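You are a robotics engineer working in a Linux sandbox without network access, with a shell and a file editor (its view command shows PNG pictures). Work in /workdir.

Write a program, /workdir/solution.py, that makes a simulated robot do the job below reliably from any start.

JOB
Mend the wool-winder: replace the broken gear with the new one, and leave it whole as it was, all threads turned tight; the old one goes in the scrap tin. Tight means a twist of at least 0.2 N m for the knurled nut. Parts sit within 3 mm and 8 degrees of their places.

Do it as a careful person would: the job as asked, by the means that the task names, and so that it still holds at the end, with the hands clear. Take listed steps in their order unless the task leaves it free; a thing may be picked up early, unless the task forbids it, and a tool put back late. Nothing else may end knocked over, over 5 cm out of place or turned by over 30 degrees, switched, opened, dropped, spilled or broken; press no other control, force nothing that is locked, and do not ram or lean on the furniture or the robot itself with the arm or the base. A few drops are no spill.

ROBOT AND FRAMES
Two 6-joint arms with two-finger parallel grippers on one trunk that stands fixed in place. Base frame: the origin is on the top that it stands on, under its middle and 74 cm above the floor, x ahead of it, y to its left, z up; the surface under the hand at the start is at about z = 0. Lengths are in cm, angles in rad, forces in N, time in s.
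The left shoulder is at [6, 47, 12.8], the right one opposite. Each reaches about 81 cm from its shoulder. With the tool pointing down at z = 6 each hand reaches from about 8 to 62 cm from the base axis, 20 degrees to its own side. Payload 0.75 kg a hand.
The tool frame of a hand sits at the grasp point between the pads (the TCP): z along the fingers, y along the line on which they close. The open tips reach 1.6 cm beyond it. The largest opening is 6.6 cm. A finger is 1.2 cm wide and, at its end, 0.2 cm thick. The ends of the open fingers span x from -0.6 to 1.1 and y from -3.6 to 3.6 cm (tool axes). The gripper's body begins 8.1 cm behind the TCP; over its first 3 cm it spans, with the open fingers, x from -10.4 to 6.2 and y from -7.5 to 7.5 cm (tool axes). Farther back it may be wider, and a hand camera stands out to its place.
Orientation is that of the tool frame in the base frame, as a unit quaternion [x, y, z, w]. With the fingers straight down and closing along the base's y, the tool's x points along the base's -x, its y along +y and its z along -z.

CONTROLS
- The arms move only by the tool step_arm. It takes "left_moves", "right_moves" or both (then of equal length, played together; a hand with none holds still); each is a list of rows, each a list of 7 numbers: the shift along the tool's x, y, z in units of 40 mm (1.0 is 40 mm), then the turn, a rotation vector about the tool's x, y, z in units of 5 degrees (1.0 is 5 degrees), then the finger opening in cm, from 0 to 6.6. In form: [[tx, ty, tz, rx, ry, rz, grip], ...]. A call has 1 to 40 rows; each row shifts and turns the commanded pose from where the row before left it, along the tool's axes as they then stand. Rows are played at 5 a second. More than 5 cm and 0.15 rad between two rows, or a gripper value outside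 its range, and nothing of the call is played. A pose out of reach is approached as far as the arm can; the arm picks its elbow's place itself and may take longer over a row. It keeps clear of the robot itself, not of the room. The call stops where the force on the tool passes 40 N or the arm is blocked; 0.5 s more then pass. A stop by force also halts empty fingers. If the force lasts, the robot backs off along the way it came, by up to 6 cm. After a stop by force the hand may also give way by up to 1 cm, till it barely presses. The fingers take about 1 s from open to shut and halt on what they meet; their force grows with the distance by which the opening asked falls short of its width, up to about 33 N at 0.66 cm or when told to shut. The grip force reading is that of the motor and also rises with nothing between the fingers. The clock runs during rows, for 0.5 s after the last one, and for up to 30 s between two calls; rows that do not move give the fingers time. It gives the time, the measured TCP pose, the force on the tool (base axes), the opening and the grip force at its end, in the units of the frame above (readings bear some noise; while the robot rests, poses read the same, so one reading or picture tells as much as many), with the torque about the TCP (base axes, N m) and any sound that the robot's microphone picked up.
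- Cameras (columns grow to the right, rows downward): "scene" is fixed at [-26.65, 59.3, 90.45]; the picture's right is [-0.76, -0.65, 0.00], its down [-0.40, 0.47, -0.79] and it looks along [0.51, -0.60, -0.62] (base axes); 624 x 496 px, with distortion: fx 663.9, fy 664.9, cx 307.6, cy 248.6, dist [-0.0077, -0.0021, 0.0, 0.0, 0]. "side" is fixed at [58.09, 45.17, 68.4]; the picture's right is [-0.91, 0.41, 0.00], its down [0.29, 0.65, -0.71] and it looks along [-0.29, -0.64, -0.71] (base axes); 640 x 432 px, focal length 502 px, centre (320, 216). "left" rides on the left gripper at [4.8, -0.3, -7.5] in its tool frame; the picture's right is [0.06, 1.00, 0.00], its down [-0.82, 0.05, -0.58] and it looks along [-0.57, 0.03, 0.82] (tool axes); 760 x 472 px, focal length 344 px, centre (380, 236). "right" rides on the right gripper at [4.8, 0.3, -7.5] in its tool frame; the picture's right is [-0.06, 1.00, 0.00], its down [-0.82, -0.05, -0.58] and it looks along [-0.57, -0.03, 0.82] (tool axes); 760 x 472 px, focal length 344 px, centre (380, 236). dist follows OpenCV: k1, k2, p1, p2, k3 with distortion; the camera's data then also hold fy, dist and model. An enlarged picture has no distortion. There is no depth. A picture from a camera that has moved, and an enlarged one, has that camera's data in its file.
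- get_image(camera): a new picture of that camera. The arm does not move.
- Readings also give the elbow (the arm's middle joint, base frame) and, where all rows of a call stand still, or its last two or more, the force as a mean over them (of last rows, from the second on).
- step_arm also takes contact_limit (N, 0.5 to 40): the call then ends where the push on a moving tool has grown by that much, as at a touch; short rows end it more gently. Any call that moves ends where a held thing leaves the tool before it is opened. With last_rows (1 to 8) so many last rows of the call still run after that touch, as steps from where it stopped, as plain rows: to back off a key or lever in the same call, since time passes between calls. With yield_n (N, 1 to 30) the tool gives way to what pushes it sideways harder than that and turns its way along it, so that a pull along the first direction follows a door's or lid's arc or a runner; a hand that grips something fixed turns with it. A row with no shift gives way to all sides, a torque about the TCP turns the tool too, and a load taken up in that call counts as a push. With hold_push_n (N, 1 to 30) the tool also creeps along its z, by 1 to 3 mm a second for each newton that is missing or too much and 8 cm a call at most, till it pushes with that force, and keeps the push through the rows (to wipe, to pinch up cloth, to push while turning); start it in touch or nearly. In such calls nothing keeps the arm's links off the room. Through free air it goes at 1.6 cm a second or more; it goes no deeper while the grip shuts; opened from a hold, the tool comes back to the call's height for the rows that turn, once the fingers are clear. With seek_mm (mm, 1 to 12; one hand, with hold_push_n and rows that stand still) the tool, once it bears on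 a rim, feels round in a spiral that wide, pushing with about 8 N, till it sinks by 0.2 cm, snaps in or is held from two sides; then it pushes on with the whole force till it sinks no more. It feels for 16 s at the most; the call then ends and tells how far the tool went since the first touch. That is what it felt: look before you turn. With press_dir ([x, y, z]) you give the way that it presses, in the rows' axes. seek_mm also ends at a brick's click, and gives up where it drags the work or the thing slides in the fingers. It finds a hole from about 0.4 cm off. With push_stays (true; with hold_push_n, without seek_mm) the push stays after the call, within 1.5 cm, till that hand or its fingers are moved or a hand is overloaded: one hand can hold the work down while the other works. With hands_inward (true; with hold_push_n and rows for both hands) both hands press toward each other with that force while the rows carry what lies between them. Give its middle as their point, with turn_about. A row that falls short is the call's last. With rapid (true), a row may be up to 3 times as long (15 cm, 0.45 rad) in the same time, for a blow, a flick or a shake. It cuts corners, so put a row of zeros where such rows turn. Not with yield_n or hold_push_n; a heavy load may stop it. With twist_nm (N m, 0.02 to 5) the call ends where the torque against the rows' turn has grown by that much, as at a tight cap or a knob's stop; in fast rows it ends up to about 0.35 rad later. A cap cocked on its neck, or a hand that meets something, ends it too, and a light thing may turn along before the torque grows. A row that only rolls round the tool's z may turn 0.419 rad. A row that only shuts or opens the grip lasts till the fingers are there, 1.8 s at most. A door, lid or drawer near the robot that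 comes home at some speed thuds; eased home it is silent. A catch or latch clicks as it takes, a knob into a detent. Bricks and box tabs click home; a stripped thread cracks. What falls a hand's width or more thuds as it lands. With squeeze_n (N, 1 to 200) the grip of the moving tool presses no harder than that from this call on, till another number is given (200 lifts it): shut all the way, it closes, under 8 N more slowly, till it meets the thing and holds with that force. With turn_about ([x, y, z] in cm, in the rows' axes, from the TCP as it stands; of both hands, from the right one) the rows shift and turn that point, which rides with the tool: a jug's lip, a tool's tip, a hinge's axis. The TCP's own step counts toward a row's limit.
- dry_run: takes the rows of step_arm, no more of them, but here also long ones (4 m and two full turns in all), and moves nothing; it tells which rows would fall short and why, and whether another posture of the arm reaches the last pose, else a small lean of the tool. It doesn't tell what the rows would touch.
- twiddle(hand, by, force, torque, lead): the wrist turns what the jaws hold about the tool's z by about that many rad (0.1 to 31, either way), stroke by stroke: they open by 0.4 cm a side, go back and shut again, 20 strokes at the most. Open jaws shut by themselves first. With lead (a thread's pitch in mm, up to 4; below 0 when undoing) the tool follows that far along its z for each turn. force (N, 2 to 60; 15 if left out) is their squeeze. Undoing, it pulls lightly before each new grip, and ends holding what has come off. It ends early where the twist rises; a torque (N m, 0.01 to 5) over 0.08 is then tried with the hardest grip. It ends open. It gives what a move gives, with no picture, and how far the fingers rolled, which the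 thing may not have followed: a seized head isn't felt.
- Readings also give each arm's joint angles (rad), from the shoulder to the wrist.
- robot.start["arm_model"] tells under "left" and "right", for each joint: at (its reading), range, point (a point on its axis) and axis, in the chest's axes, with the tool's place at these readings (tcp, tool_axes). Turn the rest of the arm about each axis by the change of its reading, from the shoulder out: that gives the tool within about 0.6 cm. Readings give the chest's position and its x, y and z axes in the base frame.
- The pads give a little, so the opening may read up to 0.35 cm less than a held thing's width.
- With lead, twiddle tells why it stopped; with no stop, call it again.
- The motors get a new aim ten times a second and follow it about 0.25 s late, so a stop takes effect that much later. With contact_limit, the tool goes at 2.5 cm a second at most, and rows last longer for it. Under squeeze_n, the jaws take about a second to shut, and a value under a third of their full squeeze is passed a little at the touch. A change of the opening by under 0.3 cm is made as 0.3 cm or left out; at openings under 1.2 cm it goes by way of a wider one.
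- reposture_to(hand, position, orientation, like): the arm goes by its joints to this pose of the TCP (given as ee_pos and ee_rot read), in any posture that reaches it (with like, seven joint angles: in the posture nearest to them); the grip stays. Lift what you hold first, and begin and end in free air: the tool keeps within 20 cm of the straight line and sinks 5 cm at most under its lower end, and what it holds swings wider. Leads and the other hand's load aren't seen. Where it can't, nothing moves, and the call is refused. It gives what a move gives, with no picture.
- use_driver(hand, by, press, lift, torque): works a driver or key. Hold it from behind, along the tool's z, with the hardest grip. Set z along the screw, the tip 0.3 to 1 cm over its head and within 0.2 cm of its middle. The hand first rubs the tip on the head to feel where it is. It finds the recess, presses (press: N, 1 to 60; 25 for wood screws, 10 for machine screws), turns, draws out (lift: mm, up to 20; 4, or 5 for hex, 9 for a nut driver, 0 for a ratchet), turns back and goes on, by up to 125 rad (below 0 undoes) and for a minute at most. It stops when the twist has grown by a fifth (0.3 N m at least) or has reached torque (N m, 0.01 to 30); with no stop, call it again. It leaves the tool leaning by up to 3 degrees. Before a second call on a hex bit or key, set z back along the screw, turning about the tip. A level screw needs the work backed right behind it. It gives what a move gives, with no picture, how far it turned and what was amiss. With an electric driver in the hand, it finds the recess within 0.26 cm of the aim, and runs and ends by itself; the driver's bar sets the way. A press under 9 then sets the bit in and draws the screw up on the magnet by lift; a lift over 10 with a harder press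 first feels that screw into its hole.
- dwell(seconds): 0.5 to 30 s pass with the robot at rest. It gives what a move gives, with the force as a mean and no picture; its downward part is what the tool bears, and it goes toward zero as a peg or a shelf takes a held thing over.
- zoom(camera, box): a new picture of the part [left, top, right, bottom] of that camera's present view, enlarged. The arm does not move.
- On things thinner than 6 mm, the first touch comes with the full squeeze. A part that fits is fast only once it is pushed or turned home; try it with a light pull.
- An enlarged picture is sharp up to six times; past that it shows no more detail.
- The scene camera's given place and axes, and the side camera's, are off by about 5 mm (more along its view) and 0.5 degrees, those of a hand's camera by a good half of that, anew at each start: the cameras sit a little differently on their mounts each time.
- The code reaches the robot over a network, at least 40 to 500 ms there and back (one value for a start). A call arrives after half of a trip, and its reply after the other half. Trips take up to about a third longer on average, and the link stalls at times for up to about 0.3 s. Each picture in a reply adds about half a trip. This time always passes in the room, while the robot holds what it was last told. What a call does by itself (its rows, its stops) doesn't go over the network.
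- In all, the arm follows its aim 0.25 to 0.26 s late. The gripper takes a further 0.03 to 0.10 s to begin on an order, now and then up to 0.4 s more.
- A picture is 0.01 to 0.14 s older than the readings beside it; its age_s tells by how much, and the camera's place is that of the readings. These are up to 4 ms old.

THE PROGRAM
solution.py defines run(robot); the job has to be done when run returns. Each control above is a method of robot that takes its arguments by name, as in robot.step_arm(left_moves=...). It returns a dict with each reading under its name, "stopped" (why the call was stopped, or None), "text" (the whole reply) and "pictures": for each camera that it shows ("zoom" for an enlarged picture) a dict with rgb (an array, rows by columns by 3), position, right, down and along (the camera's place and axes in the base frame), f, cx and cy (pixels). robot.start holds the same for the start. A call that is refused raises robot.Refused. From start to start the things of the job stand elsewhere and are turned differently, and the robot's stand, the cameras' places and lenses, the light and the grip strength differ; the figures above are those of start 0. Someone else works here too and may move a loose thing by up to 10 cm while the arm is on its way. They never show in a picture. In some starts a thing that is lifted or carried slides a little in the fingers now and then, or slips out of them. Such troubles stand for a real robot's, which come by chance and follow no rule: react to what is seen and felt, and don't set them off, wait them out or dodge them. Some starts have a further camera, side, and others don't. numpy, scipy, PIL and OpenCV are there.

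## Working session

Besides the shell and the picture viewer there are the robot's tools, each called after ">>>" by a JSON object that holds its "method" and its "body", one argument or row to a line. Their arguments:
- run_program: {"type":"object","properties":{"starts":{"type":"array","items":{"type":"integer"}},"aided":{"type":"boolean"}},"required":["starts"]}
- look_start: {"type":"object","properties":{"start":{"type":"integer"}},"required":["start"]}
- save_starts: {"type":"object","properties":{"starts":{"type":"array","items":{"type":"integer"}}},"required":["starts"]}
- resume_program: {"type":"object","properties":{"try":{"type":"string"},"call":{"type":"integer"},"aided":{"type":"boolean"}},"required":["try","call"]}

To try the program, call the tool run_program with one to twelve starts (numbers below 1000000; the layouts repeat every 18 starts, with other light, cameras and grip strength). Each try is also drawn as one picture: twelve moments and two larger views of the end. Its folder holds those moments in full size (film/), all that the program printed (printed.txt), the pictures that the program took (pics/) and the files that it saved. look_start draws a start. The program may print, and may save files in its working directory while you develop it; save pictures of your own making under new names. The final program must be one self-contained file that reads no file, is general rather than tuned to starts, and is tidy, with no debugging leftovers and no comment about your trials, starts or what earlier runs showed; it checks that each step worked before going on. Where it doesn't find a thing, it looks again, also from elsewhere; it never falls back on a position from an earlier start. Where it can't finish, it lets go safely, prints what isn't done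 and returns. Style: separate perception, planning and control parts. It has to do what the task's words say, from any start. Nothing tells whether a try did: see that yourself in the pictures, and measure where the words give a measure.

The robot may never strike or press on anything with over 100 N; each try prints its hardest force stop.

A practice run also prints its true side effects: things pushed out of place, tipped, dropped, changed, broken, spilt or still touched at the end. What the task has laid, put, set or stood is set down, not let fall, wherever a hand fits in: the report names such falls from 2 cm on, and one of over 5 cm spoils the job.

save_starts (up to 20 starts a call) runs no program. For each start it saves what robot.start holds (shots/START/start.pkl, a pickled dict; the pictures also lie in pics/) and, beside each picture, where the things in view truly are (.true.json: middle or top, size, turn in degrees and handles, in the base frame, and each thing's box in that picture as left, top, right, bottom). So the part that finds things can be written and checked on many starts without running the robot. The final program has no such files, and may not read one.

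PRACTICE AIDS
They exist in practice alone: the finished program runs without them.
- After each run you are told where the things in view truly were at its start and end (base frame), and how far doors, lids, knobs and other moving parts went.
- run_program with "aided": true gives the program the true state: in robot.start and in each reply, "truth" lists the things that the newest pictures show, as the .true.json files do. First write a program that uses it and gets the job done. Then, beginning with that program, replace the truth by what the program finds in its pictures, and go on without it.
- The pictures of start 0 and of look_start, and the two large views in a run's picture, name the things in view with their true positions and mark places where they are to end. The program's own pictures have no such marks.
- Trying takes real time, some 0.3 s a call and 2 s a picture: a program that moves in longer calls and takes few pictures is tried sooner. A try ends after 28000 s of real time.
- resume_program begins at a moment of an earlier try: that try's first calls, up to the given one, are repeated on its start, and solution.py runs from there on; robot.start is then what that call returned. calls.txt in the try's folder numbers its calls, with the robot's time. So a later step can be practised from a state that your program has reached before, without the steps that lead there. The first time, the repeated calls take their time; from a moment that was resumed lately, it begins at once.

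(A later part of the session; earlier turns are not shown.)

```bash
cd /workdir; cat src/g_chain.py src/h_plan.py
```

```text
# ======================================================================================
# Planning: what an arm can reach
# ======================================================================================

DOWN = np.diag([-1.0, 1.0, -1.0])
OPEN = 6.6
PINCH = np.array([0.3, 0.0, 0.9])        # the middle of the finger pads' ends, in the tool's frame
FINGER_END = np.array([0.39, 0.0, 1.6])


def tool_at(position, yaw=0.0, lean=(0.0, 0.0, 0.0)):
    """The tool pointing down and then turned by lean; at yaw 0 it closes along the base's y."""
    return Pose(position, rot(lean) @ rot_z(yaw) @ DOWN)


def yaw_and_lean(tool):
    axis = np.cross(-UP, tool.R[:, 2])
    lean = unit(axis) * np.arctan2(np.linalg.norm(axis), -tool.R[2, 2])
    return Pose(R=rot(-lean) @ tool.R @ DOWN).yaw, lean


def difference(to, origin):
    return np.r_[to.p - origin.p, rotvec(to.R @ origin.R.T)]


def displaced(pose, twist):
    return Pose(pose.p + twist[:3], rot(twist[3:]) @ pose.R)


def finger_blocks(gap):
    """Boxes around the two fingers, in the tool's frame."""
    blocks, g = [], gap / 2
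    for x0, x1, y0, y1, z0, z1 in ((-0.6, 1.1, 0, 0.6, 0.6, 1.6), (-1.0, 1.4, 0, 1.2, -0.6, 0.6),
                                   (-1.3, 1.5, 0, 1.6, -1.5, -0.6), (-1.6, 1.7, 0, 2.0, -2.4, -1.5),
                                   (-2.4, 2.4, 0, 2.8, -4.8, -2.4), (-3.2, 3.1, -1, 3.4, -8.1, -4.8)):
        blocks += [Block(None, (x0, g + y0, z0), (x1, g + y1, z1)), Block(None, (x0, -g - y1, z0), (x1, -g - y0, z1))]
    return blocks


HAND_BLOCKS = [Block(None, (-3.5, -8.0, -12.0), (3.5, 8.0, -7.6)), Block(None, (-11.0, -2.8, -14.5), (-3.0, 2.8, -7.6)),
               Block(None, (3.0, -2.8, -12.5), (6.8, 2.8, -6.5)), Block(None, (-3.7, -4.5, -24.0), (3.7, 4.5, -12.0))]


@functools.lru_cache(maxsize=None)
def hand_shape(gap):
    return Body(finger_blocks(gap) + HAND_BLOCKS)


def hand_at(tool, gap):
    return hand_shape(round(gap, 1)).at(tool)


class Chain:
    """The kinematics of one arm: waist, shoulder, elbow, forearm roll, wrist bend and wrist roll."""

    def __init__(self, model, chest):
        self.roll_limit, self.bend_limit = model["range"][6][1], model["range"][5][1]
        u, _, vt = np.linalg.svd(np.transpose(model["tool_axes"]))
        self.shoulder, elbow, wrist = chest(np.array(model["point"])[[1, 3, 5]])
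        self.upper, self.fore = np.linalg.norm(elbow - self.shoulder), np.linalg.norm(wrist - elbow)
        self.wrist = (chest @ Pose(model["tcp"], u @ vt)).inv()(wrist)

    def bearing(self, point):
        return np.arctan2(*(point - self.shoulder)[1::-1])

    def forearm(self, wrist):
        """The direction from the elbow to the wrist."""
        span, bearing = np.linalg.norm(wrist - self.shoulder), self.bearing(wrist)
        sag = np.arccos(np.clip((span ** 2 + self.fore ** 2 - self.upper ** 2) / (2 * span * self.fore), -1, 1))
        slope = np.arcsin((wrist - self.shoulder)[2] / span) - sag
        return np.array([np.cos(slope) * np.cos(bearing), np.cos(slope) * np.sin(bearing), np.sin(slope)])

    def jacobian(self, tool):
        """How the tool shifts and turns with each joint."""
        wrist = tool(self.wrist)
        forearm, across = self.forearm(wrist), rot_z(self.bearing(wrist))[:, 1]
        axes = np.array([UP, across, across, forearm, unit(np.cross(forearm, tool.R[:, 2])), tool.R[:, 2]])
        points = np.array([self.shoulder, self.shoulder, wrist - self.fore * forearm, wrist, wrist, wrist])
        return np.r_[np.cross(axes, tool.p - points).T, axes.T]

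    def posture(self, tool):
        """The shoulder's distance from the wrist, the wrist's bend, and its roll (0 with the camera inward)."""
        wrist = tool(self.wrist)
        forearm = tool.R.T @ self.forearm(wrist)
        return np.linalg.norm(wrist - self.shoulder), np.arccos(forearm[2]), np.arctan2(-forearm[1], -forearm[0])

    def reaches(self, tool, spare=1.0):
        span, bend, roll = self.posture(tool)
        return (20 < span < self.upper + self.fore - spare and 0.4 < bend < self.bend_limit - 0.1
                and abs(roll) < self.roll_limit - 0.1 * spare)

    def between(self, start, end):
        """Poses along a straight line, with the hand turning the way that its wrist allows."""
        (yaw_a, lean_a), (yaw_b, lean_b) = yaw_and_lean(start), yaw_and_lean(end)
        swing = self.bearing(end(self.wrist)) - self.bearing(start(self.wrist))
        swing += self.posture(end)[2] - self.posture(start)[2]
        turn = swing + wrap(yaw_b - yaw_a - swing)
        count = max(1, int(np.ceil(max(abs(turn) / 0.3, np.linalg.norm(end.p - start.p) / 3))))
        return [tool_at(start.p + t * (end.p - start.p), yaw_a + t * turn, lean_a + t * (lean_b - lean_a))
                for t in np.arange(1, count + 1) / count]


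class Misreading:
    """How a hand's true pose differs from its reading: by an offset in each joint, and by a shift of the whole arm."""

    SPREAD = np.r_[np.radians([0.8, 0.7, 0.8, 1.5, 1.8, 3.5]), 0.6, 0.6, 0.2]
    NOISE = np.repeat([0.12, 0.005], 3)

    def __init__(self, chain):
        self.chain, self.samples, self.offsets, self.rest = chain, [], np.zeros(9), np.zeros(6)

    def basis(self, read):
        return np.c_[self.chain.jacobian(read), np.eye(6, 3)]

    def at(self, read):
        return self.basis(read) @ self.offsets + self.rest

    def learn(self, read, error, keep):
        """Take note of the error at a pose. Those that are kept also tell of the error at other poses."""
        if keep:
            self.samples = [sample for sample in self.samples if np.linalg.norm(sample[0].p - read.p) > 4
                            or sample[0].R[:, 2] @ read.R[:, 2] < 0.99] + [(read, error)]
            rows = [self.basis(pose) / self.NOISE[:, None] for pose, _ in self.samples] + [np.diag(1 / self.SPREAD)]
            wanted = [known / self.NOISE for _, known in self.samples] + [np.zeros(9)]
            self.offsets = np.linalg.lstsq(np.vstack(rows), np.concatenate(wanted), rcond=None)[0]
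        self.rest = error - self.basis(read) @ self.offsets


# ======================================================================================
# Planning: grasps, places to put things, and routes
# ======================================================================================

PITCHES = (0.0, 0.2, -0.2, 0.4, -0.4, 0.6, -0.6)
HOLD_SPOTS = [(-3.8, BRIDGE_TOP), (-2.4, BRIDGE_TOP), (0.5, BRIDGE_TOP), (NUT_X[1] + 0.7, 6.3), (10.6, BRIDGE_TOP)]
BACK_OFF = 7.0


def room(movers, things, limit):
    """The least distance from the movers to the things or the board, or limit if that is less."""
    for mover in movers:
        skin = mover.skin()
        limit = min(limit, skin[:, 2].min() - BOARD_Z)
        for thing in things:
            if np.linalg.norm(mover.pose(mover.middle) - thing.pose(thing.middle)) < mover.radius + thing.radius + limit:
                limit = min(thing.nearest(skin, limit), mover.nearest(thing.skin(), limit))
    return limit


def hand_fits(tool, gap, things):
    return all(room([hand_at(tool.shifted(rise * UP), gap)], things, 1.0) > 0.35 for rise in (0.5, 2.5))


def opening(part, place=None):
    """How far the fingers open to take a part, or to leave it at a place."""
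    return min(OPEN, part.width + {None: 1.8, "tin": 0.5}.get(place, 1.3))


def effort(arm, tool, rise):
    """How awkward a pose is for an arm that must also rise from it; infinite if it can't be done."""
    low, high = arm.as_read(tool), arm.as_read(tool.shifted(rise * UP))
    if not (arm.chain.reaches(low, 1.5) and arm.chain.reaches(high, 1.0)):
        return np.inf
    span, _, roll = arm.chain.posture(low)
    return 0.3 * abs(roll) + 0.15 * max(span - 54, 0) + 0.15 * max(30 - span, 0)


def askew(tool, bench):
    """A cost for not closing across the winder, from where the hand's camera sees it best."""
    return 0.8 * abs(tool.R[:, 1] @ bench.base.pose.R[:, 0])


def cheapest(options, works):
    """Of (cost, option) pairs, the cheapest whose option works."""
    for cost, option in sorted(options, key=lambda pair: pair[0]):
        if cost < np.inf and works(option):
            return cost, option
    return np.inf, None


def grasp_on(part, turn, pitch):
    """The tool's pose in a part's frame."""
    tool = Pose(R=rot_z(turn) @ DOWN @ rot([0.0, pitch, 0.0]))
    height = part.tips + 0.7 * np.cos(pitch) + 0.6 * abs(np.sin(pitch))
    return tool.shifted(height * UP - tool([part.pad, 0.0, PINCH[2]]))


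def rise_from(part):
    """How far a part must rise to be free of where it is."""
    return {"seat": part.clear, "holder": 2.0, "tin": 2.6}.get(part.place, 1.0) + 0.6


def grasp_options(bench, arm, part):
    """The ways in which an arm might take a part, with their costs, the cheapest first."""
    options, rise = [], max(rise_from(part), part.top - part.tips + 0.6)
    for pitch, turn in itertools.product(PITCHES, part.grips):
        if abs(pitch) <= part.most_pitch:
            grasp = grasp_on(part, turn, pitch)
            tool = part.pose @ grasp
            cost = 3 * abs(pitch) + 6 * pitch ** 2 + askew(tool, bench) * (part.place == "seat")
            options.append((cost + effort(arm, tool, rise), pitch, grasp))
    return sorted((option for option in options if option[0] < np.inf), key=lambda option: option[0])


def can_take(bench, arm, part, things):
    return any(hand_fits(part.pose @ grasp, opening(part), things + [part])
               for _, pitch, grasp in grasp_options(bench, arm, part) if abs(pitch) < 0.3)


class Target:
    """Where a part is to go, as an offset from a thing. entry and clear are as for a part's seat."""

    def __init__(self, place, anchor, offset, entry=0.0, clear=0.0):
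        self.place, self.anchor, self.offset, self.entry, self.clear = place, anchor, offset, entry, clear

    @property
    def pose(self):
        return self.anchor.pose @ self.offset


def place_of(bench, part, place):
    """The target for a part on its seat, in the holder or in the tin."""
    if place == "seat":
        return Target(place, bench.base, part.seat.shifted(part.rest * UP), part.entry - part.rest,
                      part.clear - part.rest)
    if place == "holder":
        return Target(place, bench.holder, flat(0, 0, HOLDER_SEAT), 2.0, 2.0)
    return Target(place, bench.tin, flat(0, 0, TIN_FLOOR), 0.0, 2.6)


def plan_target(bench, arm, part, grasp, place):
    """The best turn at which to put a part on its seat, in the holder or in the tin."""
    options, things = [], bench.things(part)
    for turn in circle(part.sides):
        target = place_of(bench, part, place)
        target.offset = target.offset @ flat(0, 0, 0, turn)
        tool = target.pose @ grasp
        options.append((effort(arm, tool, target.clear + 0.6) + askew(tool, bench) * (place == "seat"), target))
    return cheapest(options, lambda target: hand_fits(target.pose @ grasp, opening(part, place), things))


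def bare_places(bench, arm, part, things, other):
    """Poses on the board that leave room round a part, with their costs, the cheapest first."""
    taken = cKDTree(bench.board.pose.inv()(np.vstack([thing.skin() for thing in things]))[:, :2])
    grid = np.stack(np.meshgrid(np.arange(-32, 33, 2.0), np.arange(-23, 4, 1.5), [BOARD_Z]), -1).reshape(-1, 3)
    spots = bench.board.pose(grid)
    cost = 0.04 * np.linalg.norm(spots - part.pose.p, axis=1)
    if not other:
        cost += 0.1 * np.maximum(10 - np.abs(spots[:, 1]), 0)
    for user in filter(None, (arm, other)):
        cost += 0.3 * np.maximum(np.linalg.norm((spots - user.chain.shoulder)[:, :2], axis=1) - 52, 0)
    grid, cost = (a[(cost < 8) & (spots[:, 0] > 19)] for a in (grid, cost))
    footprint, places = np.unique(part.points.round(1) * (1, 1, 0), axis=0), []
    for turn in circle(24) if part.sides == 1 else [0.0]:
        points = (grid[:, None] + footprint @ rot_z(turn).T)[..., :2]
        free = np.minimum(taken.query(points, distance_upper_bound=4.5)[0],
                          1.5 + np.min((35, 25) - np.abs(points), -1)).min(1)
        total = cost + 0.6 * np.maximum(4.5 - free, 0) + 4 * np.maximum(2.2 - free, 0)
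        places += [(total[k], flat(*grid[k], turn)) for k in np.flatnonzero(free > 1.2)]
    return sorted(places, key=lambda place: place[0])


def plan_parking(bench, arm, part, grasp, other=None):
    """A bare place on the board for a part; with other, one from which this other arm can take it on."""
    things = bench.things(part) + [body for owner, body in bench.reserved.items() if owner is not part]
    best, best_cost = None, np.inf
    for cost, place in bare_places(bench, arm, part, things, other):
        if cost + 0.3 >= best_cost:
            break
        targets = [Target("board", bench.board, place @ flat(0, 0, 0, turn), 0.0, 1.0)
                   for turn in circle(min(part.sides, 8))]
        options = [(cost + effort(arm, target.pose @ grasp, part.top - part.tips + 1.5), target) for target in targets]
        cost, target = cheapest([option for option in options if option[0] < best_cost],
                                lambda target: hand_fits(target.pose @ grasp, opening(part), things))
        if target and (not other or can_take(bench, other, part.at(target.pose), things)):
            best, best_cost = target, cost
    return best_cost, best


def reserve_room(bench, arms):
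    """Keep room on the board for the long bridge, and for the broken gear if it may have to change arms."""
    gear, bridge = bench.parts["broken gear"], bench.parts["bridge"]
    relay = nearer(arms, bench.base.pose(gear.seat.p)) is not nearer(arms, bench.tin.pose.p)
    for part in [gear] * relay + [bridge]:
        plans = [plan_parking(bench, arm, part, grasp_on(part, 0.0, 0.0), other if part is gear else None)
                 for arm, other in (arms, arms[::-1]) if part is gear or can_take(bench, arm, part, [])]
        _, target = min(plans, key=lambda plan: plan[0], default=(0, None))
        if target:
            bench.reserved[part] = part.at(target.pose)


def backed_off(tool, distance):
    return tool.shifted(-distance * tool.R[:, 2])


def hold_options(bench, arm, part):
    """Poses in which shut fingers can keep the winder down while a part is pulled off, the cheapest first."""
    winder, crank, pull_x = bench.base.pose, bench.parts["crank"], part.seat.p[0]
    way = np.sign(winder.R[:, 0] @ (part.pose.p - arm.chain.shoulder))
    options = []
    for x, z in HOLD_SPOTS + [(LARGE_X, HUB_TOP + crank.top)] * (crank.place == "seat"):
        press = max((25 * (14 + end * pull_x) - 15 * 14) / (14 + end * x) for end in (-1, 1))
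        if way * (pull_x - x) < 3 or press > 32:
            continue
        for heading, tilt, turn in itertools.product(np.arange(-3, 4) * 0.4, (0.45, 0.65, 0.85, 1.0), circle(8)):
            yaw = winder.yaw + heading + np.pi * (way < 0)
            tool = tool_at([0, 0, 0], yaw + turn, tilt * np.cross(-UP, rot_z(yaw)[:, 0]))
            tool = tool.shifted(winder([x, 0, z]) - tool(FINGER_END))
            if arm.chain.reaches(arm.as_read(backed_off(tool, BACK_OFF))):
                cost = 3.5 * tilt ** 2 + 0.5 * abs(heading) + 0.1 * max(press - 15, 0)
                options.append((cost + effort(arm, tool, 1), tool))
    return sorted((option for option in options if option[0] < np.inf), key=lambda option: option[0])


def plan_hold(bench, holds, part, puller):
    """The cheapest of the holds that keeps clear of the things and of the pulling hand."""
    if not holds:
        return np.inf, None
    things, pulling = bench.things(), [hand_at(puller.shifted(rise * UP), part.width) for rise in (0, 2.5)]
    corners = hand_at(Pose(), 0).points[::5]
    near = pulling[0].distance(np.vstack([tool(corners) for _, tool in holds])).reshape(len(holds), -1).min(1)

    def fits(tool):
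        hands = [hand_at(backed_off(tool, back), 0) for back in (0, BACK_OFF / 2, BACK_OFF)]
        return (room([hand_at(tool.shifted(1.3 * UP), 0)], things, 1.0) > 0.7 and room(hands[:2], pulling, 1.0) > 0.7
                and room(hands[2:], things + pulling, 2.5) > 2.0)

    return cheapest([hold for hold, distance in zip(holds, near) if distance > 0.9], fits)


class Move:
    """One arm's taking of a part to a target; hold is the other hand's pose if the part has to be pulled off."""

    def __init__(self, arm, grasp, target, hold):
        self.arm, self.grasp, self.target, self.hold = arm, grasp, target, hold


def plan_grasps(bench, arm, other, part):
    """For each pitch of the tool the best grasp, with its cost and with the other hand's hold if it needs one."""
    options, things, tight, best = grasp_options(bench, arm, part), bench.things(), part.fast, {}
    holds = hold_options(bench, other, part) if tight and options else []
    for cost, pitch, grasp in options:
        rivals = [found[0] for key, found in best.items() if tight or key == pitch]
        tool, least = part.pose @ grasp, holds[0][0] if holds else 0.0
        if cost + least < min(rivals, default=np.inf) and hand_fits(tool, opening(part), things):
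            extra, hold = plan_hold(bench, holds, part, tool) if tight else (0.0, None)
            if cost + extra < min(rivals, default=np.inf):
                best[pitch] = cost + extra, grasp, hold
    return list(best.values())


def plan_onward(bench, arm, other, part, grasp, place, relay):
    """Where an arm can put a part: at a place, or, as a relay, on the board for the other arm to take it there."""
    if relay:
        if nearer([arm, other], place_of(bench, part, place).pose.p) is arm:
            return np.inf, None
        return plan_parking(bench, arm, part, grasp, other)
    return plan_parking(bench, arm, part, grasp) if place == "board" else plan_target(bench, arm, part, grasp, place)


def plan_move(bench, arms, part, place):
    """The easiest way to take a part to a place, or else to where the other arm can take it on."""
    options = [(*option, arm, other) for arm, other in (arms, arms[::-1])
               for option in plan_grasps(bench, arm, other, part)]
    for relay in (False,) if place == "board" else (False, True):
        best, best_cost = None, np.inf
        for cost, grasp, hold, arm, other in sorted(options, key=lambda option: option[0]):
            if cost + 0.5 < best_cost:
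                extra, target = plan_onward(bench, arm, other, part, grasp, place, relay)
                if cost + extra < best_cost:
                    best, best_cost = Move(arm, grasp, target, hold), cost + extra
        if best:
            return best
    bench.reserved.clear()
    raise Trouble(f"no arm can take the {part.name}")


def within_reach(arm, tool):
    """The pose, leaning away from the shoulder as far as it must for the arm to get there."""
    axis = np.cross(-UP, rot_z(arm.chain.bearing(tool.p))[:, 0])
    for lean in np.arange(0, 1.0, 0.05):
        leaning = tool.turned(lean * axis, tool.p)
        if arm.chain.posture(arm.as_read(leaning))[0] < arm.chain.upper + arm.chain.fore - 0.8:
            break
    return leaning


def plan_route(arm, goal, things, margin=1.8):
    """The lowest way to a pose, or to just above it, on which the hand and its load keep clear of all things."""
    shapes = [hand_at(Pose(), max(arm.gap, arm.grip))] + ([arm.load.at(arm.hold)] if arm.load else [])
    poses, heights = [arm.pose] + arm.chain.between(arm.pose, goal), []
    for pose in poses:
        for _ in range(25):
            lack = margin - room(moved(shapes, within_reach(arm, pose)), things, margin)
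            if lack <= 0:
                break
            pose = pose.shifted(max(lack, 0.4) * UP)
        heights.append(pose.p[2])
    heights = np.array(heights)
    lifted = np.where(heights > [pose.p[2] for pose in poses], heights, 0)
    cruise = np.maximum(heights, np.maximum(np.r_[0, lifted[:-1]], np.r_[lifted[1:], 0]))
    cruise = np.minimum(np.maximum.accumulate(cruise), np.maximum.accumulate(cruise[::-1])[::-1])
    route = [Pose([*pose.p[:2], z], pose.R) for pose, z in zip(poses + [goal], [*cruise, heights[-1]])]
    return [within_reach(arm, pose) for pose in route]


def viewpoint(arm, point, height):
    """A pose from which a hand's camera has a good view of a point."""
    yaw = arm.chain.bearing(point)
    return within_reach(arm, tool_at([*(point - 0.25 * height * rot_z(yaw)[:, 0] + 2 * rot_z(yaw)[:, 0])[:2], height], yaw))


def nearer(arms, point):
    return min(arms, key=lambda arm: np.linalg.norm(point - arm.chain.shoulder))


def resting_pose(arm):
    way = np.sign(arm.chain.shoulder[1])
    position = np.array([30.0, 40.0 * way, 23.0])
    return tool_at(position, arm.chain.bearing(position) - 0.6 * way)
```

```bash
cd /workdir; cat src/i_arm.py
```

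```text
# ======================================================================================
# Control: one arm
# ======================================================================================

JOINT_SCATTER = np.array([1.3, 2.2, 2.0, 2.5, 2.0, 2.5]) / 1000
JOINT_LAG = np.array([[-4, -27, -10, -4, -4, -4], [4, 9, 10, 4, 4, 4]]) / 1000   # when turning back, and on
LAG_SPREAD = np.array([14, 40, 30, 14, 14, 14]) / 1000
JOINT_STIFFNESS = np.array([170, 265, 230, 60, 60, 16])     # N m / rad
SAG = 0.5
EXACT, FINE, ROUGH = (0.04, 0.1, 0.01), (0.06, 0.15, 0.01), (0.15, 0.3, 0.02)   # sideways, in height, in angle


def joints_to_move(jacobian, miss, within):
    """The joint turns that best remove a miss. Each joint that breaks free lands a little off, so few are used."""
    scale = 1 / np.array([within[0], within[0], within[1], within[2], within[2], within[2]])
    weighted, wanted = jacobian * scale[:, None], miss * scale
    best, best_cost = np.zeros(6), np.inf
    for pattern in range(1, 64):
        used = np.array([pattern >> j & 1 for j in range(6)], bool)
        turns = np.zeros(6)
        turns[used] = np.linalg.lstsq(weighted[:, used], wanted, rcond=None)[0]
        cost = np.sum((weighted @ turns - wanted) ** 2) + np.sum((weighted * JOINT_SCATTER)[:, used] ** 2)
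        if cost < best_cost:
            best, best_cost = turns, cost
    return best


def is_within(miss, within, factor=1.0):
    return np.all(np.array([np.hypot(*miss[:2]), abs(miss[2]), np.linalg.norm(miss[3:])]) < np.multiply(within, factor))


class Link:
    """The robot and its latest readings."""

    def __init__(self, robot):
        self.robot, self.readings, self.sounds, self.arms = robot, dict(robot.start), [], []

    def call(self, name, **arguments):
        try:
            reply = getattr(self.robot, name)(**arguments)
        except self.robot.Refused as refusal:
            raise Trouble(f"refused: {refusal}")
        self.readings.update(reply)
        self.sounds += str(reply.get("heard", "")).replace(",", " ").split()
        return reply


class Arm:
    """Moves one hand to true poses, allowing for joint friction and for the error of its readings."""

    def __init__(self, link, side):
        self.link, self.side = link, side
        link.arms.append(self)
        start = link.robot.start
        self.chain = Chain(start["arm_model"][side], Pose(start["chest position"], np.transpose(start["chest axes"])))
        self.command, self.grip, self.lag = self.read(), OPEN, JOINT_LAG.copy()
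        self.nominal_mount = self.read().inv() @ View(start["pictures"][side]).camera
        self.mount = self.nominal_mount
        self.misreading, self.fixed_at = Misreading(self.chain), None
        self.push, self.strain = 0.0, np.zeros(6)         # the force that it is told to push with, and the joints' share
        self.load = self.hold = self.first_hold = None    # the part in the hand, and its pose in the tool's frame

    def reading(self, name):
        return self.link.readings[f"{self.side}_{name}"]

    @property
    def gap(self):
        return self.reading("finger_gap")

    @property
    def force(self):
        return np.array(self.reading("contact_force"))

    @property
    def twist(self):
        """The torque with which the hand turns something clockwise."""
        return -self.read().R[:, 2] @ self.reading("ft_torque")

    def holds(self, part):
        return self.grip < self.gap and abs(self.gap - part.width) < 0.3 + 0.12 * part.width

    def read(self):
        return Pose(self.reading("ee_pos"), Rotation.from_quat(self.reading("ee_rot")).as_matrix())

    @property
    def pose(self):
        return self.as_true(self.read())

    def as_true(self, read):
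        return displaced(read, self.misreading.at(read))

    def as_read(self, pose):
        return displaced(pose, -self.misreading.at(pose))

    def jacobian(self):
        return self.chain.jacobian(self.read())

    @property
    def focus(self):
        """The point in the tool's frame that has to be placed well."""
        return self.hold.p if self.load else PINCH

    def miss(self, goal):
        pose = self.pose
        return np.r_[goal(self.focus) - pose(self.focus), rotvec(goal.R @ pose.R.T)]

    def look(self):
        view = View(self.link.call("get_image", camera=self.side)["pictures"][self.side])
        view.read = view.camera @ self.nominal_mount.inv()
        view.tool = self.as_true(view.read)
        view.camera = view.tool @ self.mount
        hide_fingers(view, view.tool, self.gap)
        return view

    def calibrate_mount(self):
        view = View(self.link.call("get_image", camera=self.side)["pictures"][self.side])
        self.mount, share = find_mount(view, self.nominal_mount, self.gap)
        return share > 0.6

    def doubt(self):
        """How far the hand may be from where it is thought to be."""
        if self.fixed_at is None:
            return 2.0
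        change = difference(self.read(), self.fixed_at)
        return min(0.15 + 0.02 * np.linalg.norm(change[:3]) + 0.1 * np.linalg.norm(change[3:]), 0.6)

    def correct(self, view, motion, sure):
        """Take note that a picture was taken from a pose that differs by motion from the one believed."""
        view.camera, view.tool = motion @ view.camera, motion @ view.tool
        self.misreading.learn(view.read, difference(view.tool, view.read), sure)
        self.fixed_at = view.read
        if self.load:
            self.load.pose = view.screens[-1].pose = view.tool @ self.hold

    def play(self, rows, end, **options):
        """Play rows that bring the commanded pose to end. Tells whether they were stopped by the twist."""
        for first in range(0, len(rows), 40):
            reply = self.link.call("step_arm", **{self.side + "_moves": rows[first:first + 40]}, **options)
            if reply["stopped"] or "out of reach" in reply["text"]:
                for arm in self.link.arms if reply["stopped"] else [self]:
                    arm.command, arm.push, arm.strain = arm.read(), 0.0, np.zeros(6)
                if reply["stopped"] and "twist_nm" in options:
                    return True
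                raise Trouble(reply["stopped"] or "a pose is out of reach")
        self.command = end
        return False

    def row(self, shift=(0, 0, 0), turn=(0, 0, 0)):
        return [*(float(s) / 4 for s in shift), *(float(t) / 5 for t in np.degrees(turn)), float(self.grip)]

    def send(self, commands, step):
        rows, at = [], self.command
        for command in commands:
            turn = rotvec(at.R.T @ command.R)
            count = int(np.ceil(max(np.linalg.norm(command.p - at.p) / step, np.linalg.norm(turn) / 0.145) - 1e-6))
            rows += [self.row((at.R @ rot(turn * k / count)).T @ (command.p - at.p) / count, turn / count)
                     for k in range(count)]
            at = command
        self.play(rows or [self.row()], at)

    def travel(self, route):
        self.push, self.strain = 0.0, np.zeros(6)
        self.send([self.as_read(pose).shifted(SAG * UP) for pose in route], step=3.2)

    def nudge(self, goal, within=FINE, step=0.8, free=True, push=0.0):
        """A short straight move, with each joint commanded past its goal by what its friction holds back.

        For a push, upwards or else downwards, the joints are also strained so that no sideways force comes with it.
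        """
        start, jacobian = self.read(), self.jacobian()
        at_focus = jacobian + np.r_[np.cross(jacobian[3:].T, start.R @ self.focus).T, np.zeros((3, 6))]
        needed = joints_to_move(at_focus, self.miss(goal), within)
        ahead, middle = np.linalg.solve(jacobian, difference(self.command, start)) - self.strain, self.lag.mean(0)
        still = middle + 0.6 * (np.clip(ahead, *self.lag) - middle)
        lead = np.where(needed == 0, still, np.where(needed > 0, self.lag[1], self.lag[0]))
        self.push, self.strain = abs(push), push * at_focus[2] / 100 / JOINT_STIFFNESS
        commands = [displaced(start, jacobian @ (needed + lead + self.strain))]
        if free and np.linalg.norm((jacobian @ needed)[:3]) > 0.6:
            commands.insert(0, displaced(start, jacobian @ (middle + 0.8 * (lead - middle))))
        self.send(commands, step)
        if free:
            ahead = np.linalg.solve(self.jacobian(), difference(self.command, self.read()))
            for j in np.flatnonzero(needed):
                way = int(needed[j] > 0)
                change = np.clip(ahead[j] - self.lag[way, j], -0.02, 0.02)
                self.lag[way, j] += 0.4 * change
                self.lag[:, j] += 0.15 * change
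            self.lag = np.clip(self.lag, JOINT_LAG - LAG_SPREAD, JOINT_LAG + LAG_SPREAD)

    def settle(self, goal, within=FINE, tries=6):
        """Nudge through free air until the hand is close to a pose."""
        for attempt in range(tries):
            if is_within(self.miss(goal), within, 1 + 0.08 * attempt):
                return
            self.nudge(goal, within)

    def relax(self):
        """Stop pushing on whatever the hand touches."""
        self.push, self.strain = 0.0, np.zeros(6)
        self.send([displaced(self.read(), self.jacobian() @ self.lag.mean(0))], step=1.0)

    def back_off(self):
        """Leave what the fingers touch or stand round, going back along them."""
        self.relax()
        lifted = self.pose.shifted(0.7 * UP)
        self.travel([lifted, within_reach(self, backed_off(lifted, BACK_OFF - 1))])

    def slide(self, distance, stride, force=4, line=None, resume=False, sound=None):
        """Go straight up, or down for a negative distance. Tells whether the hand got there, or the sound was heard.

        While it is free it keeps to line. Where it is held back it gives way sideways and pushes, up to force.
        """
        way, push, R = np.sign(distance), self.push * resume, (line or self.pose).R
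        end = self.pose(self.focus)[2] + distance
        self.link.sounds.clear()
        for _ in range(40):
            at = self.pose(self.focus)
            lead = min(way * (end - at[2]), 0.2 if push else stride)
            if way * (end - at[2]) < 0.1:
                return True
            aim = np.array([*(line(self.focus) if line and not push else at)[:2], at[2] + way * lead])
            try:
                self.nudge(Pose(aim - R @ self.focus, R), (0.06, 0.08, 0.012), free=False, push=way * push)
            except Trouble:
                if sound not in self.link.sounds:
                    raise
            gain, felt = way * (self.pose(self.focus)[2] - at[2]), np.linalg.norm(self.force)
            if sound in self.link.sounds:
                return True
            if gain > max(0.35 * lead, 0.15):
                push = max(push - 10 * max(gain - 0.2, 0), 0.0)
            elif felt > 35 or push >= force + 6 * (-way * self.force[2] < force + 3):
                break
            else:
                push += 4 if 0 < push < force - 4 and felt < 22 else 2
        return False

    def wiggle(self, radius, twist):
        """Circle the command sideways, and rock it about the vertical, keeping up the push."""
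        middle, about = self.command, self.command(self.focus)
        ring = [middle.turned(twist * np.sin(angle) * UP, about).shifted(radius * rot_z(angle)[:, 0])
                for angle in circle(8)]
        self.send(ring + [middle], step=1.0)

    @property
    def roll(self):
        return self.chain.posture(self.command)[2]

    def roll_to(self, roll, per_row=0.41, **options):
        """Turn the last joint alone. Tells whether the twist stopped it."""
        turn = self.roll - roll
        count = max(1, int(np.ceil(abs(turn) / per_row)))
        return self.play([self.row(turn=(0, 0, turn / count))] * count, self.command @ flat(0, 0, 0, turn), **options)

    def set_grip(self, gap, **options):
        self.grip = gap
        self.play([self.row()], self.command, **options)
```

```bash
cd /workdir; cat src/j_skills.py src/z_job.py
```

```text
# ======================================================================================
# Control: the skills of the two arms
# ======================================================================================

STROKE, NUT_GAP = 2.8, 3.6      # a stroke on a nut runs between these rolls of the wrist; the opening between strokes
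TIGHT = 0.27                    # N m, with a margin for the noise of the reading
FEEL = [(0.0, 0.0)] * 2 + [radius * rot_z(angle)[:2, 0] for radius, first in ((0.12, 0.0), (0.22, 0.6))
                           for angle in first + circle(5) * 2]


class Hands:
    """Takes, carries, fits and turns the parts."""

    def __init__(self, robot):
        self.link, self.bench = Link(robot), Bench()
        self.arms = [Arm(self.link, "left"), Arm(self.link, "right")]
        self.eyes = Eyes(self.link, self.arms, self.bench)
        self.at_work = list(self.arms)

    def other(self, arm):
        return self.arms[arm is self.arms[0]]

    def fly(self, arm, goal, alone=True):
        """Go through free air to a pose, or to just above it. The other arm makes way first."""
        other = self.other(arm)
        if alone:
            self.rest(other)
        if arm not in self.at_work:
            self.at_work.append(arm)
        arm.travel(plan_route(arm, goal, self.bench.things() + [hand_at(other.pose, other.gap)]))

    def rest(self, arm):
        if arm in self.at_work:
            self.fly(arm, resting_pose(arm), alone=False)
            self.at_work.remove(arm)

    def line_up(self, arm, thing, goal, within=FINE):
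        """Look at a thing and correct until the hand is at goal(), a pose that depends on what is seen."""
        for attempt in range(6):
            self.eyes.watch(arm, thing)
            miss = arm.miss(goal())
            if is_within(miss, within, 1.6 + 0.3 * attempt):
                return
            arm.settle(goal(), within if np.linalg.norm(miss[:3]) < 1.5 else ROUGH)
        raise Trouble("the hand does not come to rest where it should")

    def hunt(self, thing):
        """Look for a thing where it was last, and then all over the board."""
        bench, last = self.bench, thing.pose
        grid = [bench.board.pose([x, y, BOARD_Z]) for x in np.arange(-30, 31, 15) for y in (-22, -11, -1)]
        for spot in [last.p] + sorted(grid, key=lambda spot: np.linalg.norm(spot - last.p)):
            arm = nearer(self.arms, spot)
            arm.grip = arm.grip if arm.load else OPEN
            self.fly(arm, viewpoint(arm, spot, 13))
            thing.pose = flat(*spot[:2], BOARD_Z, last.yaw)
            if self.eyes.locate(self.eyes.look(arm), thing, radius=13, least=0.6):
                return
        thing.pose = last
        raise Trouble("a thing is nowhere to be seen")

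    # ---- taking ----

    def reach_for(self, arm, part, grasp, gap):
        """Bring the open fingers round a part."""
        def above():
            return (part.pose @ grasp).shifted((part.top - part.tips + 0.6) * UP)

        arm.grip = gap
        self.fly(arm, above())
        self.line_up(arm, part, above)
        tool = part.pose @ grasp
        arm.slide(tool.p[2] - arm.pose.p[2], stride=0.9, line=tool)
        if arm.pose.p[2] > tool.p[2] + 0.35:
            raise Trouble(f"the fingers do not get round the {part.name}")
        self.eyes.watch(arm, part)
        arm.settle(part.pose @ grasp, (0.09, 0.2, 0.02), tries=4)

    def grip(self, arm, part):
        arm.set_grip(0.0, squeeze_n=part.squeeze)
        if not arm.holds(part):
            raise Trouble(f"the fingers have missed the {part.name}")

    def withdraw(self, arm, part):
        """Raise the open fingers above a part."""
        arm.slide(part.top - part.tips + 0.7, stride=2.0, force=8, line=arm.pose)

    def take(self, part, move):
        arm, screwed = move.arm, part.fit == "thread" and part.place == "seat"
        if screwed:
            self.loosen(arm, part)
        self.reach_for(arm, part, move.grasp, opening(part))
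        hold, top = arm.pose.inv() @ part.pose, arm.pose.p[2] + rise_from(part)
        hold.p[1] = 0.0
        self.grip(arm, part)
        if move.hold:
            self.pull_off(arm, part, move.hold)
        elif screwed:
            self.lift_nut(arm, part)
        for _ in range(3):
            if arm.slide(max(top - arm.pose.p[2], 0.0), stride=0.7, force=8):
                break
            arm.wiggle(0.4, 0.03)
        else:
            raise Trouble(f"the {part.name} does not come free")
        if not arm.holds(part):
            raise Trouble(f"the {part.name} has stayed behind")
        arm.load, arm.hold, arm.first_hold, part.place = part, hold, hold, "hand"
        self.bench.reserved.pop(part, None)
        self.eyes.look(arm)
        if move.hold:
            self.rest(self.other(arm))

    def press_with_tips(self, arm, pose, force):
        """Come to a pose on the winder along the shut fingers, and press down there."""
        arm.grip = 0.0
        self.fly(arm, backed_off(pose, BACK_OFF).shifted(0.8 * UP), alone=False)
        self.line_up(arm, self.bench.base, lambda: backed_off(pose, BACK_OFF / 2).shifted(0.8 * UP), ROUGH)
        self.line_up(arm, self.bench.base, lambda: pose.shifted(0.5 * UP), ROUGH)
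        arm.slide(-2.5, stride=0.4, force=force, line=pose)

    def pull_off(self, arm, part, hold):
        """Pull a gripped part off its shaft while the other hand keeps the winder down."""
        helper = self.other(arm)
        self.press_with_tips(helper, hold, 20)
        popped = arm.slide(1.6, stride=0.2, force=30, sound="pop")
        part.fast = not popped or (arm.force[2] < -14 and "pop" not in self.link.sounds)
        if part.fast:
            arm.relax()
        helper.back_off()
        if part.fast:
            raise Trouble(f"the {part.name} does not come off")

    # ---- putting ----

    def put(self, arm, target):
        part = arm.load

        def tool(height, aside=(0.0, 0.0)):
            pose = target.pose.shifted([*aside, height])
            if part.teeth and target.place == "seat":
                now = np.clip(wrap((arm.pose @ arm.hold).yaw - pose.yaw), -0.1, 0.1)
                pose = pose @ flat(0, 0, 0, now + wrap(self.bench.mesh() - now, part.teeth.pitch))
            return pose @ arm.hold.inv()

        if target.place == "tin":
            self.fly(arm, tool(9.0))
            self.eyes.watch(arm, target.anchor)
        self.fly(arm, tool(target.clear + 0.6))
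        if target.entry:
            if target.clear > target.entry:
                self.line_up(arm, target.anchor, lambda: tool(target.clear + 0.5), ROUGH)
            self.insert(arm, target, tool)
        else:
            self.eyes.look(arm)
            arm.settle(tool(target.clear + 0.3), ROUGH, tries=3)
            arm.slide(tool(-1.2).p[2] - arm.pose.p[2], stride=0.4, line=tool(0.0))
            if self.height(arm, target) > 1.0:
                raise Trouble(f"something is in the way of the {part.name}")
        self.release(arm, target.place)

    def height(self, arm, target):
        return (arm.pose @ arm.hold).p[2] - target.pose.p[2]

    def insert(self, arm, target, tool):
        """Lower a part onto its pin or into its hole; where it catches, lift it and try a little to the side."""
        over = target.entry + 0.25
        for aside in FEEL:
            self.line_up(arm, target.anchor, lambda: tool(over, aside), EXACT)
            arm.slide(target.entry - 0.5 - self.height(arm, target), stride=0.4)
            self.eyes.watch(arm, target.anchor)
            if self.height(arm, target) < target.entry - 0.22 and self.bring_home(arm, target):
                return
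            if not arm.slide(over + 0.2 - self.height(arm, target), stride=0.5, force=8):
                break
        raise Trouble(f"the {arm.load.name} does not go in")

    def bring_home(self, arm, target):
        """Push a part that has entered all the way down, shaking it where it sticks."""
        part = arm.load
        for shake in (0.0, 0.3, 0.5, 0.7):
            if shake:
                arm.wiggle(shake, 0.1 if part.teeth else 0.02)
            arm.slide(-self.height(arm, target) - 0.8, stride=0.4, force=4 + 6 * shake, resume=shake > 0)
            self.eyes.watch(arm, target.anchor)
            if part.fit == "push" and self.height(arm, target) < 0.45:
                part.fast = arm.slide(-1.5, stride=0.2, force=32, resume=True, sound="snap")
                if part.fast:
                    return True
            elif self.height(arm, target) < 0.2:
                return True
        return False

    def release(self, arm, place):
        part = arm.load
        arm.relax()
        part.pose, part.place, arm.load = arm.pose @ arm.hold, place, None
        arm.set_grip(opening(part, place))
        self.withdraw(arm, part)
        self.eyes.watch(arm, part)

    # ---- nuts ----

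    def reach_for_stroke(self, arm, nut, roll):
        yaw = arm.chain.bearing(nut.pose.p) + roll
        self.reach_for(arm, nut, grasp_on(nut, yaw - nut.pose.yaw, 0.0), NUT_GAP)

    def swing_back(self, arm, nut, roll):
        """Let go, turn back, and bring the wrist's axis onto that of the nut, so that a stroke drags nothing."""
        arm.set_grip(NUT_GAP)
        arm.roll_to(roll)
        self.eyes.watch(arm, nut)
        arm.settle(nut.pose @ grasp_on(nut, yaw_and_lean(arm.pose)[0] - nut.pose.yaw, 0.0), (0.08, 0.15, 0.015), tries=4)

    def loosen(self, arm, nut):
        """Undo a nut until it no longer rises."""
        self.reach_for_stroke(arm, nut, -STROKE)
        for _ in range(9):
            last = self.bench.height(nut) > NUT_FREE - 0.1
            self.grip(arm, nut)
            arm.roll_to(STROKE)
            if last:
                break
            self.swing_back(arm, nut, -STROKE)
        arm.set_grip(NUT_GAP)
        self.withdraw(arm, nut)

    def lift_nut(self, arm, nut):
        """Lift a gripped nut a little, and see that the winder does not come with it."""
        start, seated = arm.pose, nut.pose
        arm.slide(0.5, stride=0.25)
        nut.pose = seated.shifted(arm.pose.p - start.p)
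        self.eyes.watch(arm, self.bench.base)
        if arm.pose.p[2] < start.p[2] + 0.22:
            nut.pose = seated
            raise Trouble(f"the {nut.name} is still on its thread")

    def tighten(self, nut):
        """Run a nut down, slowly towards the end, and then turn it tight."""
        arm = nearer(self.arms, nut.pose.p)
        self.reach_for_stroke(arm, nut, STROKE)
        for _ in range(12):
            self.grip(arm, nut)
            per_row = 0.41 if self.bench.height(nut) > 0.3 else 0.16
            if arm.roll_to(0.35 - STROKE, per_row, twist_nm=0.1) and self.turn_tight(arm):
                break
            self.swing_back(arm, nut, STROKE)
        else:
            raise Trouble(f"the {nut.name} does not get tight")
        arm.set_grip(NUT_GAP)
        self.withdraw(arm, nut)
        self.eyes.watch(arm, nut)
        if self.bench.height(nut) > 0.3:
            raise Trouble(f"the {nut.name} has jammed above the bridge")

    def turn_tight(self, arm):
        """Turn on in small steps. Tells whether the twist has risen to what is asked for."""
        twists = [0.0]
        while len(twists) < 7 and np.mean(twists[-2:]) < TIGHT + 0.06:
            arm.roll_to(arm.roll - 0.05)
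            twists.append(arm.twist)
        arm.relax()
        return np.mean(sorted(twists)[-2:]) > TIGHT


# ======================================================================================
# The job
# ======================================================================================

STEPS = [("cone", "board"), ("guide", "holder"), ("turntable", "board"), ("crank", "board"), ("crank's nut", "board"),
         ("guide's nut", "board"), ("bridge", "board"), ("broken gear", "tin"), ("new gear", "seat"), ("bridge", "seat"),
         ("crank's nut", "seat"), ("guide's nut", "seat"), ("crank's nut", "tight"), ("guide's nut", "tight"),
         ("guide", "seat"), ("crank", "seat"), ("turntable", "seat"), ("cone", "seat")]
WORDS = {"board": "take the {} off", "holder": "take the {} out", "tin": "put the {} in the scrap tin",
         "seat": "fit the {}", "tight": "tighten the {}"}


class Job:
    """Runs the steps in their order, and puts right what goes wrong on the way."""

    def __init__(self, robot):
        self.hands = Hands(robot)
        self.bench, self.arms, self.eyes = self.hands.bench, self.hands.arms, self.hands.eyes
        self.missing, self.steps = [], list(STEPS)

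    def insist(self, action, *arguments):
        for attempt in range(7):
            try:
                if attempt:
                    self.recover(set_down=attempt % 2 == 0)
                self.find_missing()
                return action(*arguments)
            except Trouble as trouble:
                print(f"Trouble: {trouble}.")
                if isinstance(trouble, Lost) and trouble.thing not in self.missing:
                    self.missing.append(trouble.thing)
        raise Trouble("too many attempts have failed")

    def recover(self, set_down):
        """Bring the hands clear of what they touch. A part that is still held is kept, or set down to be taken anew."""
        for arm in sorted(self.hands.at_work, key=lambda arm: arm.gap):
            part = arm.load
            if part:
                part.pose = arm.pose @ arm.hold
            if part and not arm.holds(part):
                part.place = arm.load = None
                self.missing.append(part)
            if arm.load and self.bench.socket(part, -0.25):
                arm.slide(-3.0, stride=0.4)
                self.hands.release(arm, self.bench.socket(part, 0.0))
            elif arm.load:
                arm.relax()
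                arm.slide(2.0, stride=0.7, force=8)
            else:
                if arm.grip < arm.gap - 0.5:
                    arm.relax()
                    arm.set_grip(min(OPEN, arm.gap + 1.0))
                arm.back_off()
        for arm in self.arms:
            if arm.load and set_down:
                self.put_held(arm, "board")

    def find_missing(self):
        while self.missing:
            thing = self.missing[0]
            if isinstance(thing, Part):
                thing.place = None
            self.hands.hunt(thing)
            if isinstance(thing, Part):
                thing.place = "board"
            self.missing.pop(0)

    def get_ready(self):
        for arm in self.arms:
            seen = arm.calibrate_mount()
            arm.travel(arm.chain.between(arm.pose, resting_pose(arm)))
            if not (seen or arm.calibrate_mount()):
                raise Trouble("a hand's camera does not show its fingers")
        self.hands.at_work.clear()
        self.eyes.survey()
        for arm in self.arms:
            self.hands.fly(arm, viewpoint(arm, self.bench.base.pose([-5.0, 0.0, 0.0]), 18))
            self.eyes.watch(arm, self.bench.base)
        self.missing.append(self.bench.parts["new gear"])
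        self.find_missing()
        reserve_room(self.bench, self.arms)

    def put_held(self, arm, place):
        """Put what an arm holds at a place, or else on the board."""
        for where, relay in ((place, False), (place, place != "board"), ("board", False)):
            _, target = plan_onward(self.bench, arm, self.hands.other(arm), arm.load, arm.hold.inv(), where, relay)
            if target:
                return self.hands.put(arm, target)
        raise Trouble(f"there is no room for the {arm.load.name}")

    def bring(self, part, place):
        for _ in range(4):
            if part.place == place and (place != "seat" or self.bench.is_home(part)):
                return
            if part.place == "hand":
                self.put_held(self.arms[self.arms[1].load is part], place)
            else:
                move = plan_move(self.bench, self.arms, part, place)
                self.hands.take(part, move)
                self.hands.put(move.arm, move.target)
        raise Trouble(f"the {part.name} does not stay where it is put")

    def do_next_step(self):
        name, goal = self.steps[0]
        if goal == "tight":
            self.insist(self.hands.tighten, self.bench.parts[name])
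        else:
            self.insist(self.bring, self.bench.parts[name], goal)
        self.steps.pop(0)

    def finish(self):
        """Let go of anything that is still held, and take the hands away."""
        if self.steps:
            self.recover(set_down=True)
        for arm in self.arms:
            arm.grip = arm.grip if arm.load else OPEN
            self.hands.rest(arm)


def run(robot):
    job = Job(robot)
    try:
        job.insist(job.get_ready)
        while job.steps:
            job.do_next_step()
    except Trouble as trouble:
        print(f"Giving up: {trouble}. Not done: " + "; ".join(WORDS[goal].format(name) for name, goal in job.steps))
    try:
        job.finish()
    except Trouble as trouble:
        print(f"The hands could not be cleared: {trouble}.")
    if not job.steps:
        print("The winder is mended.")
```

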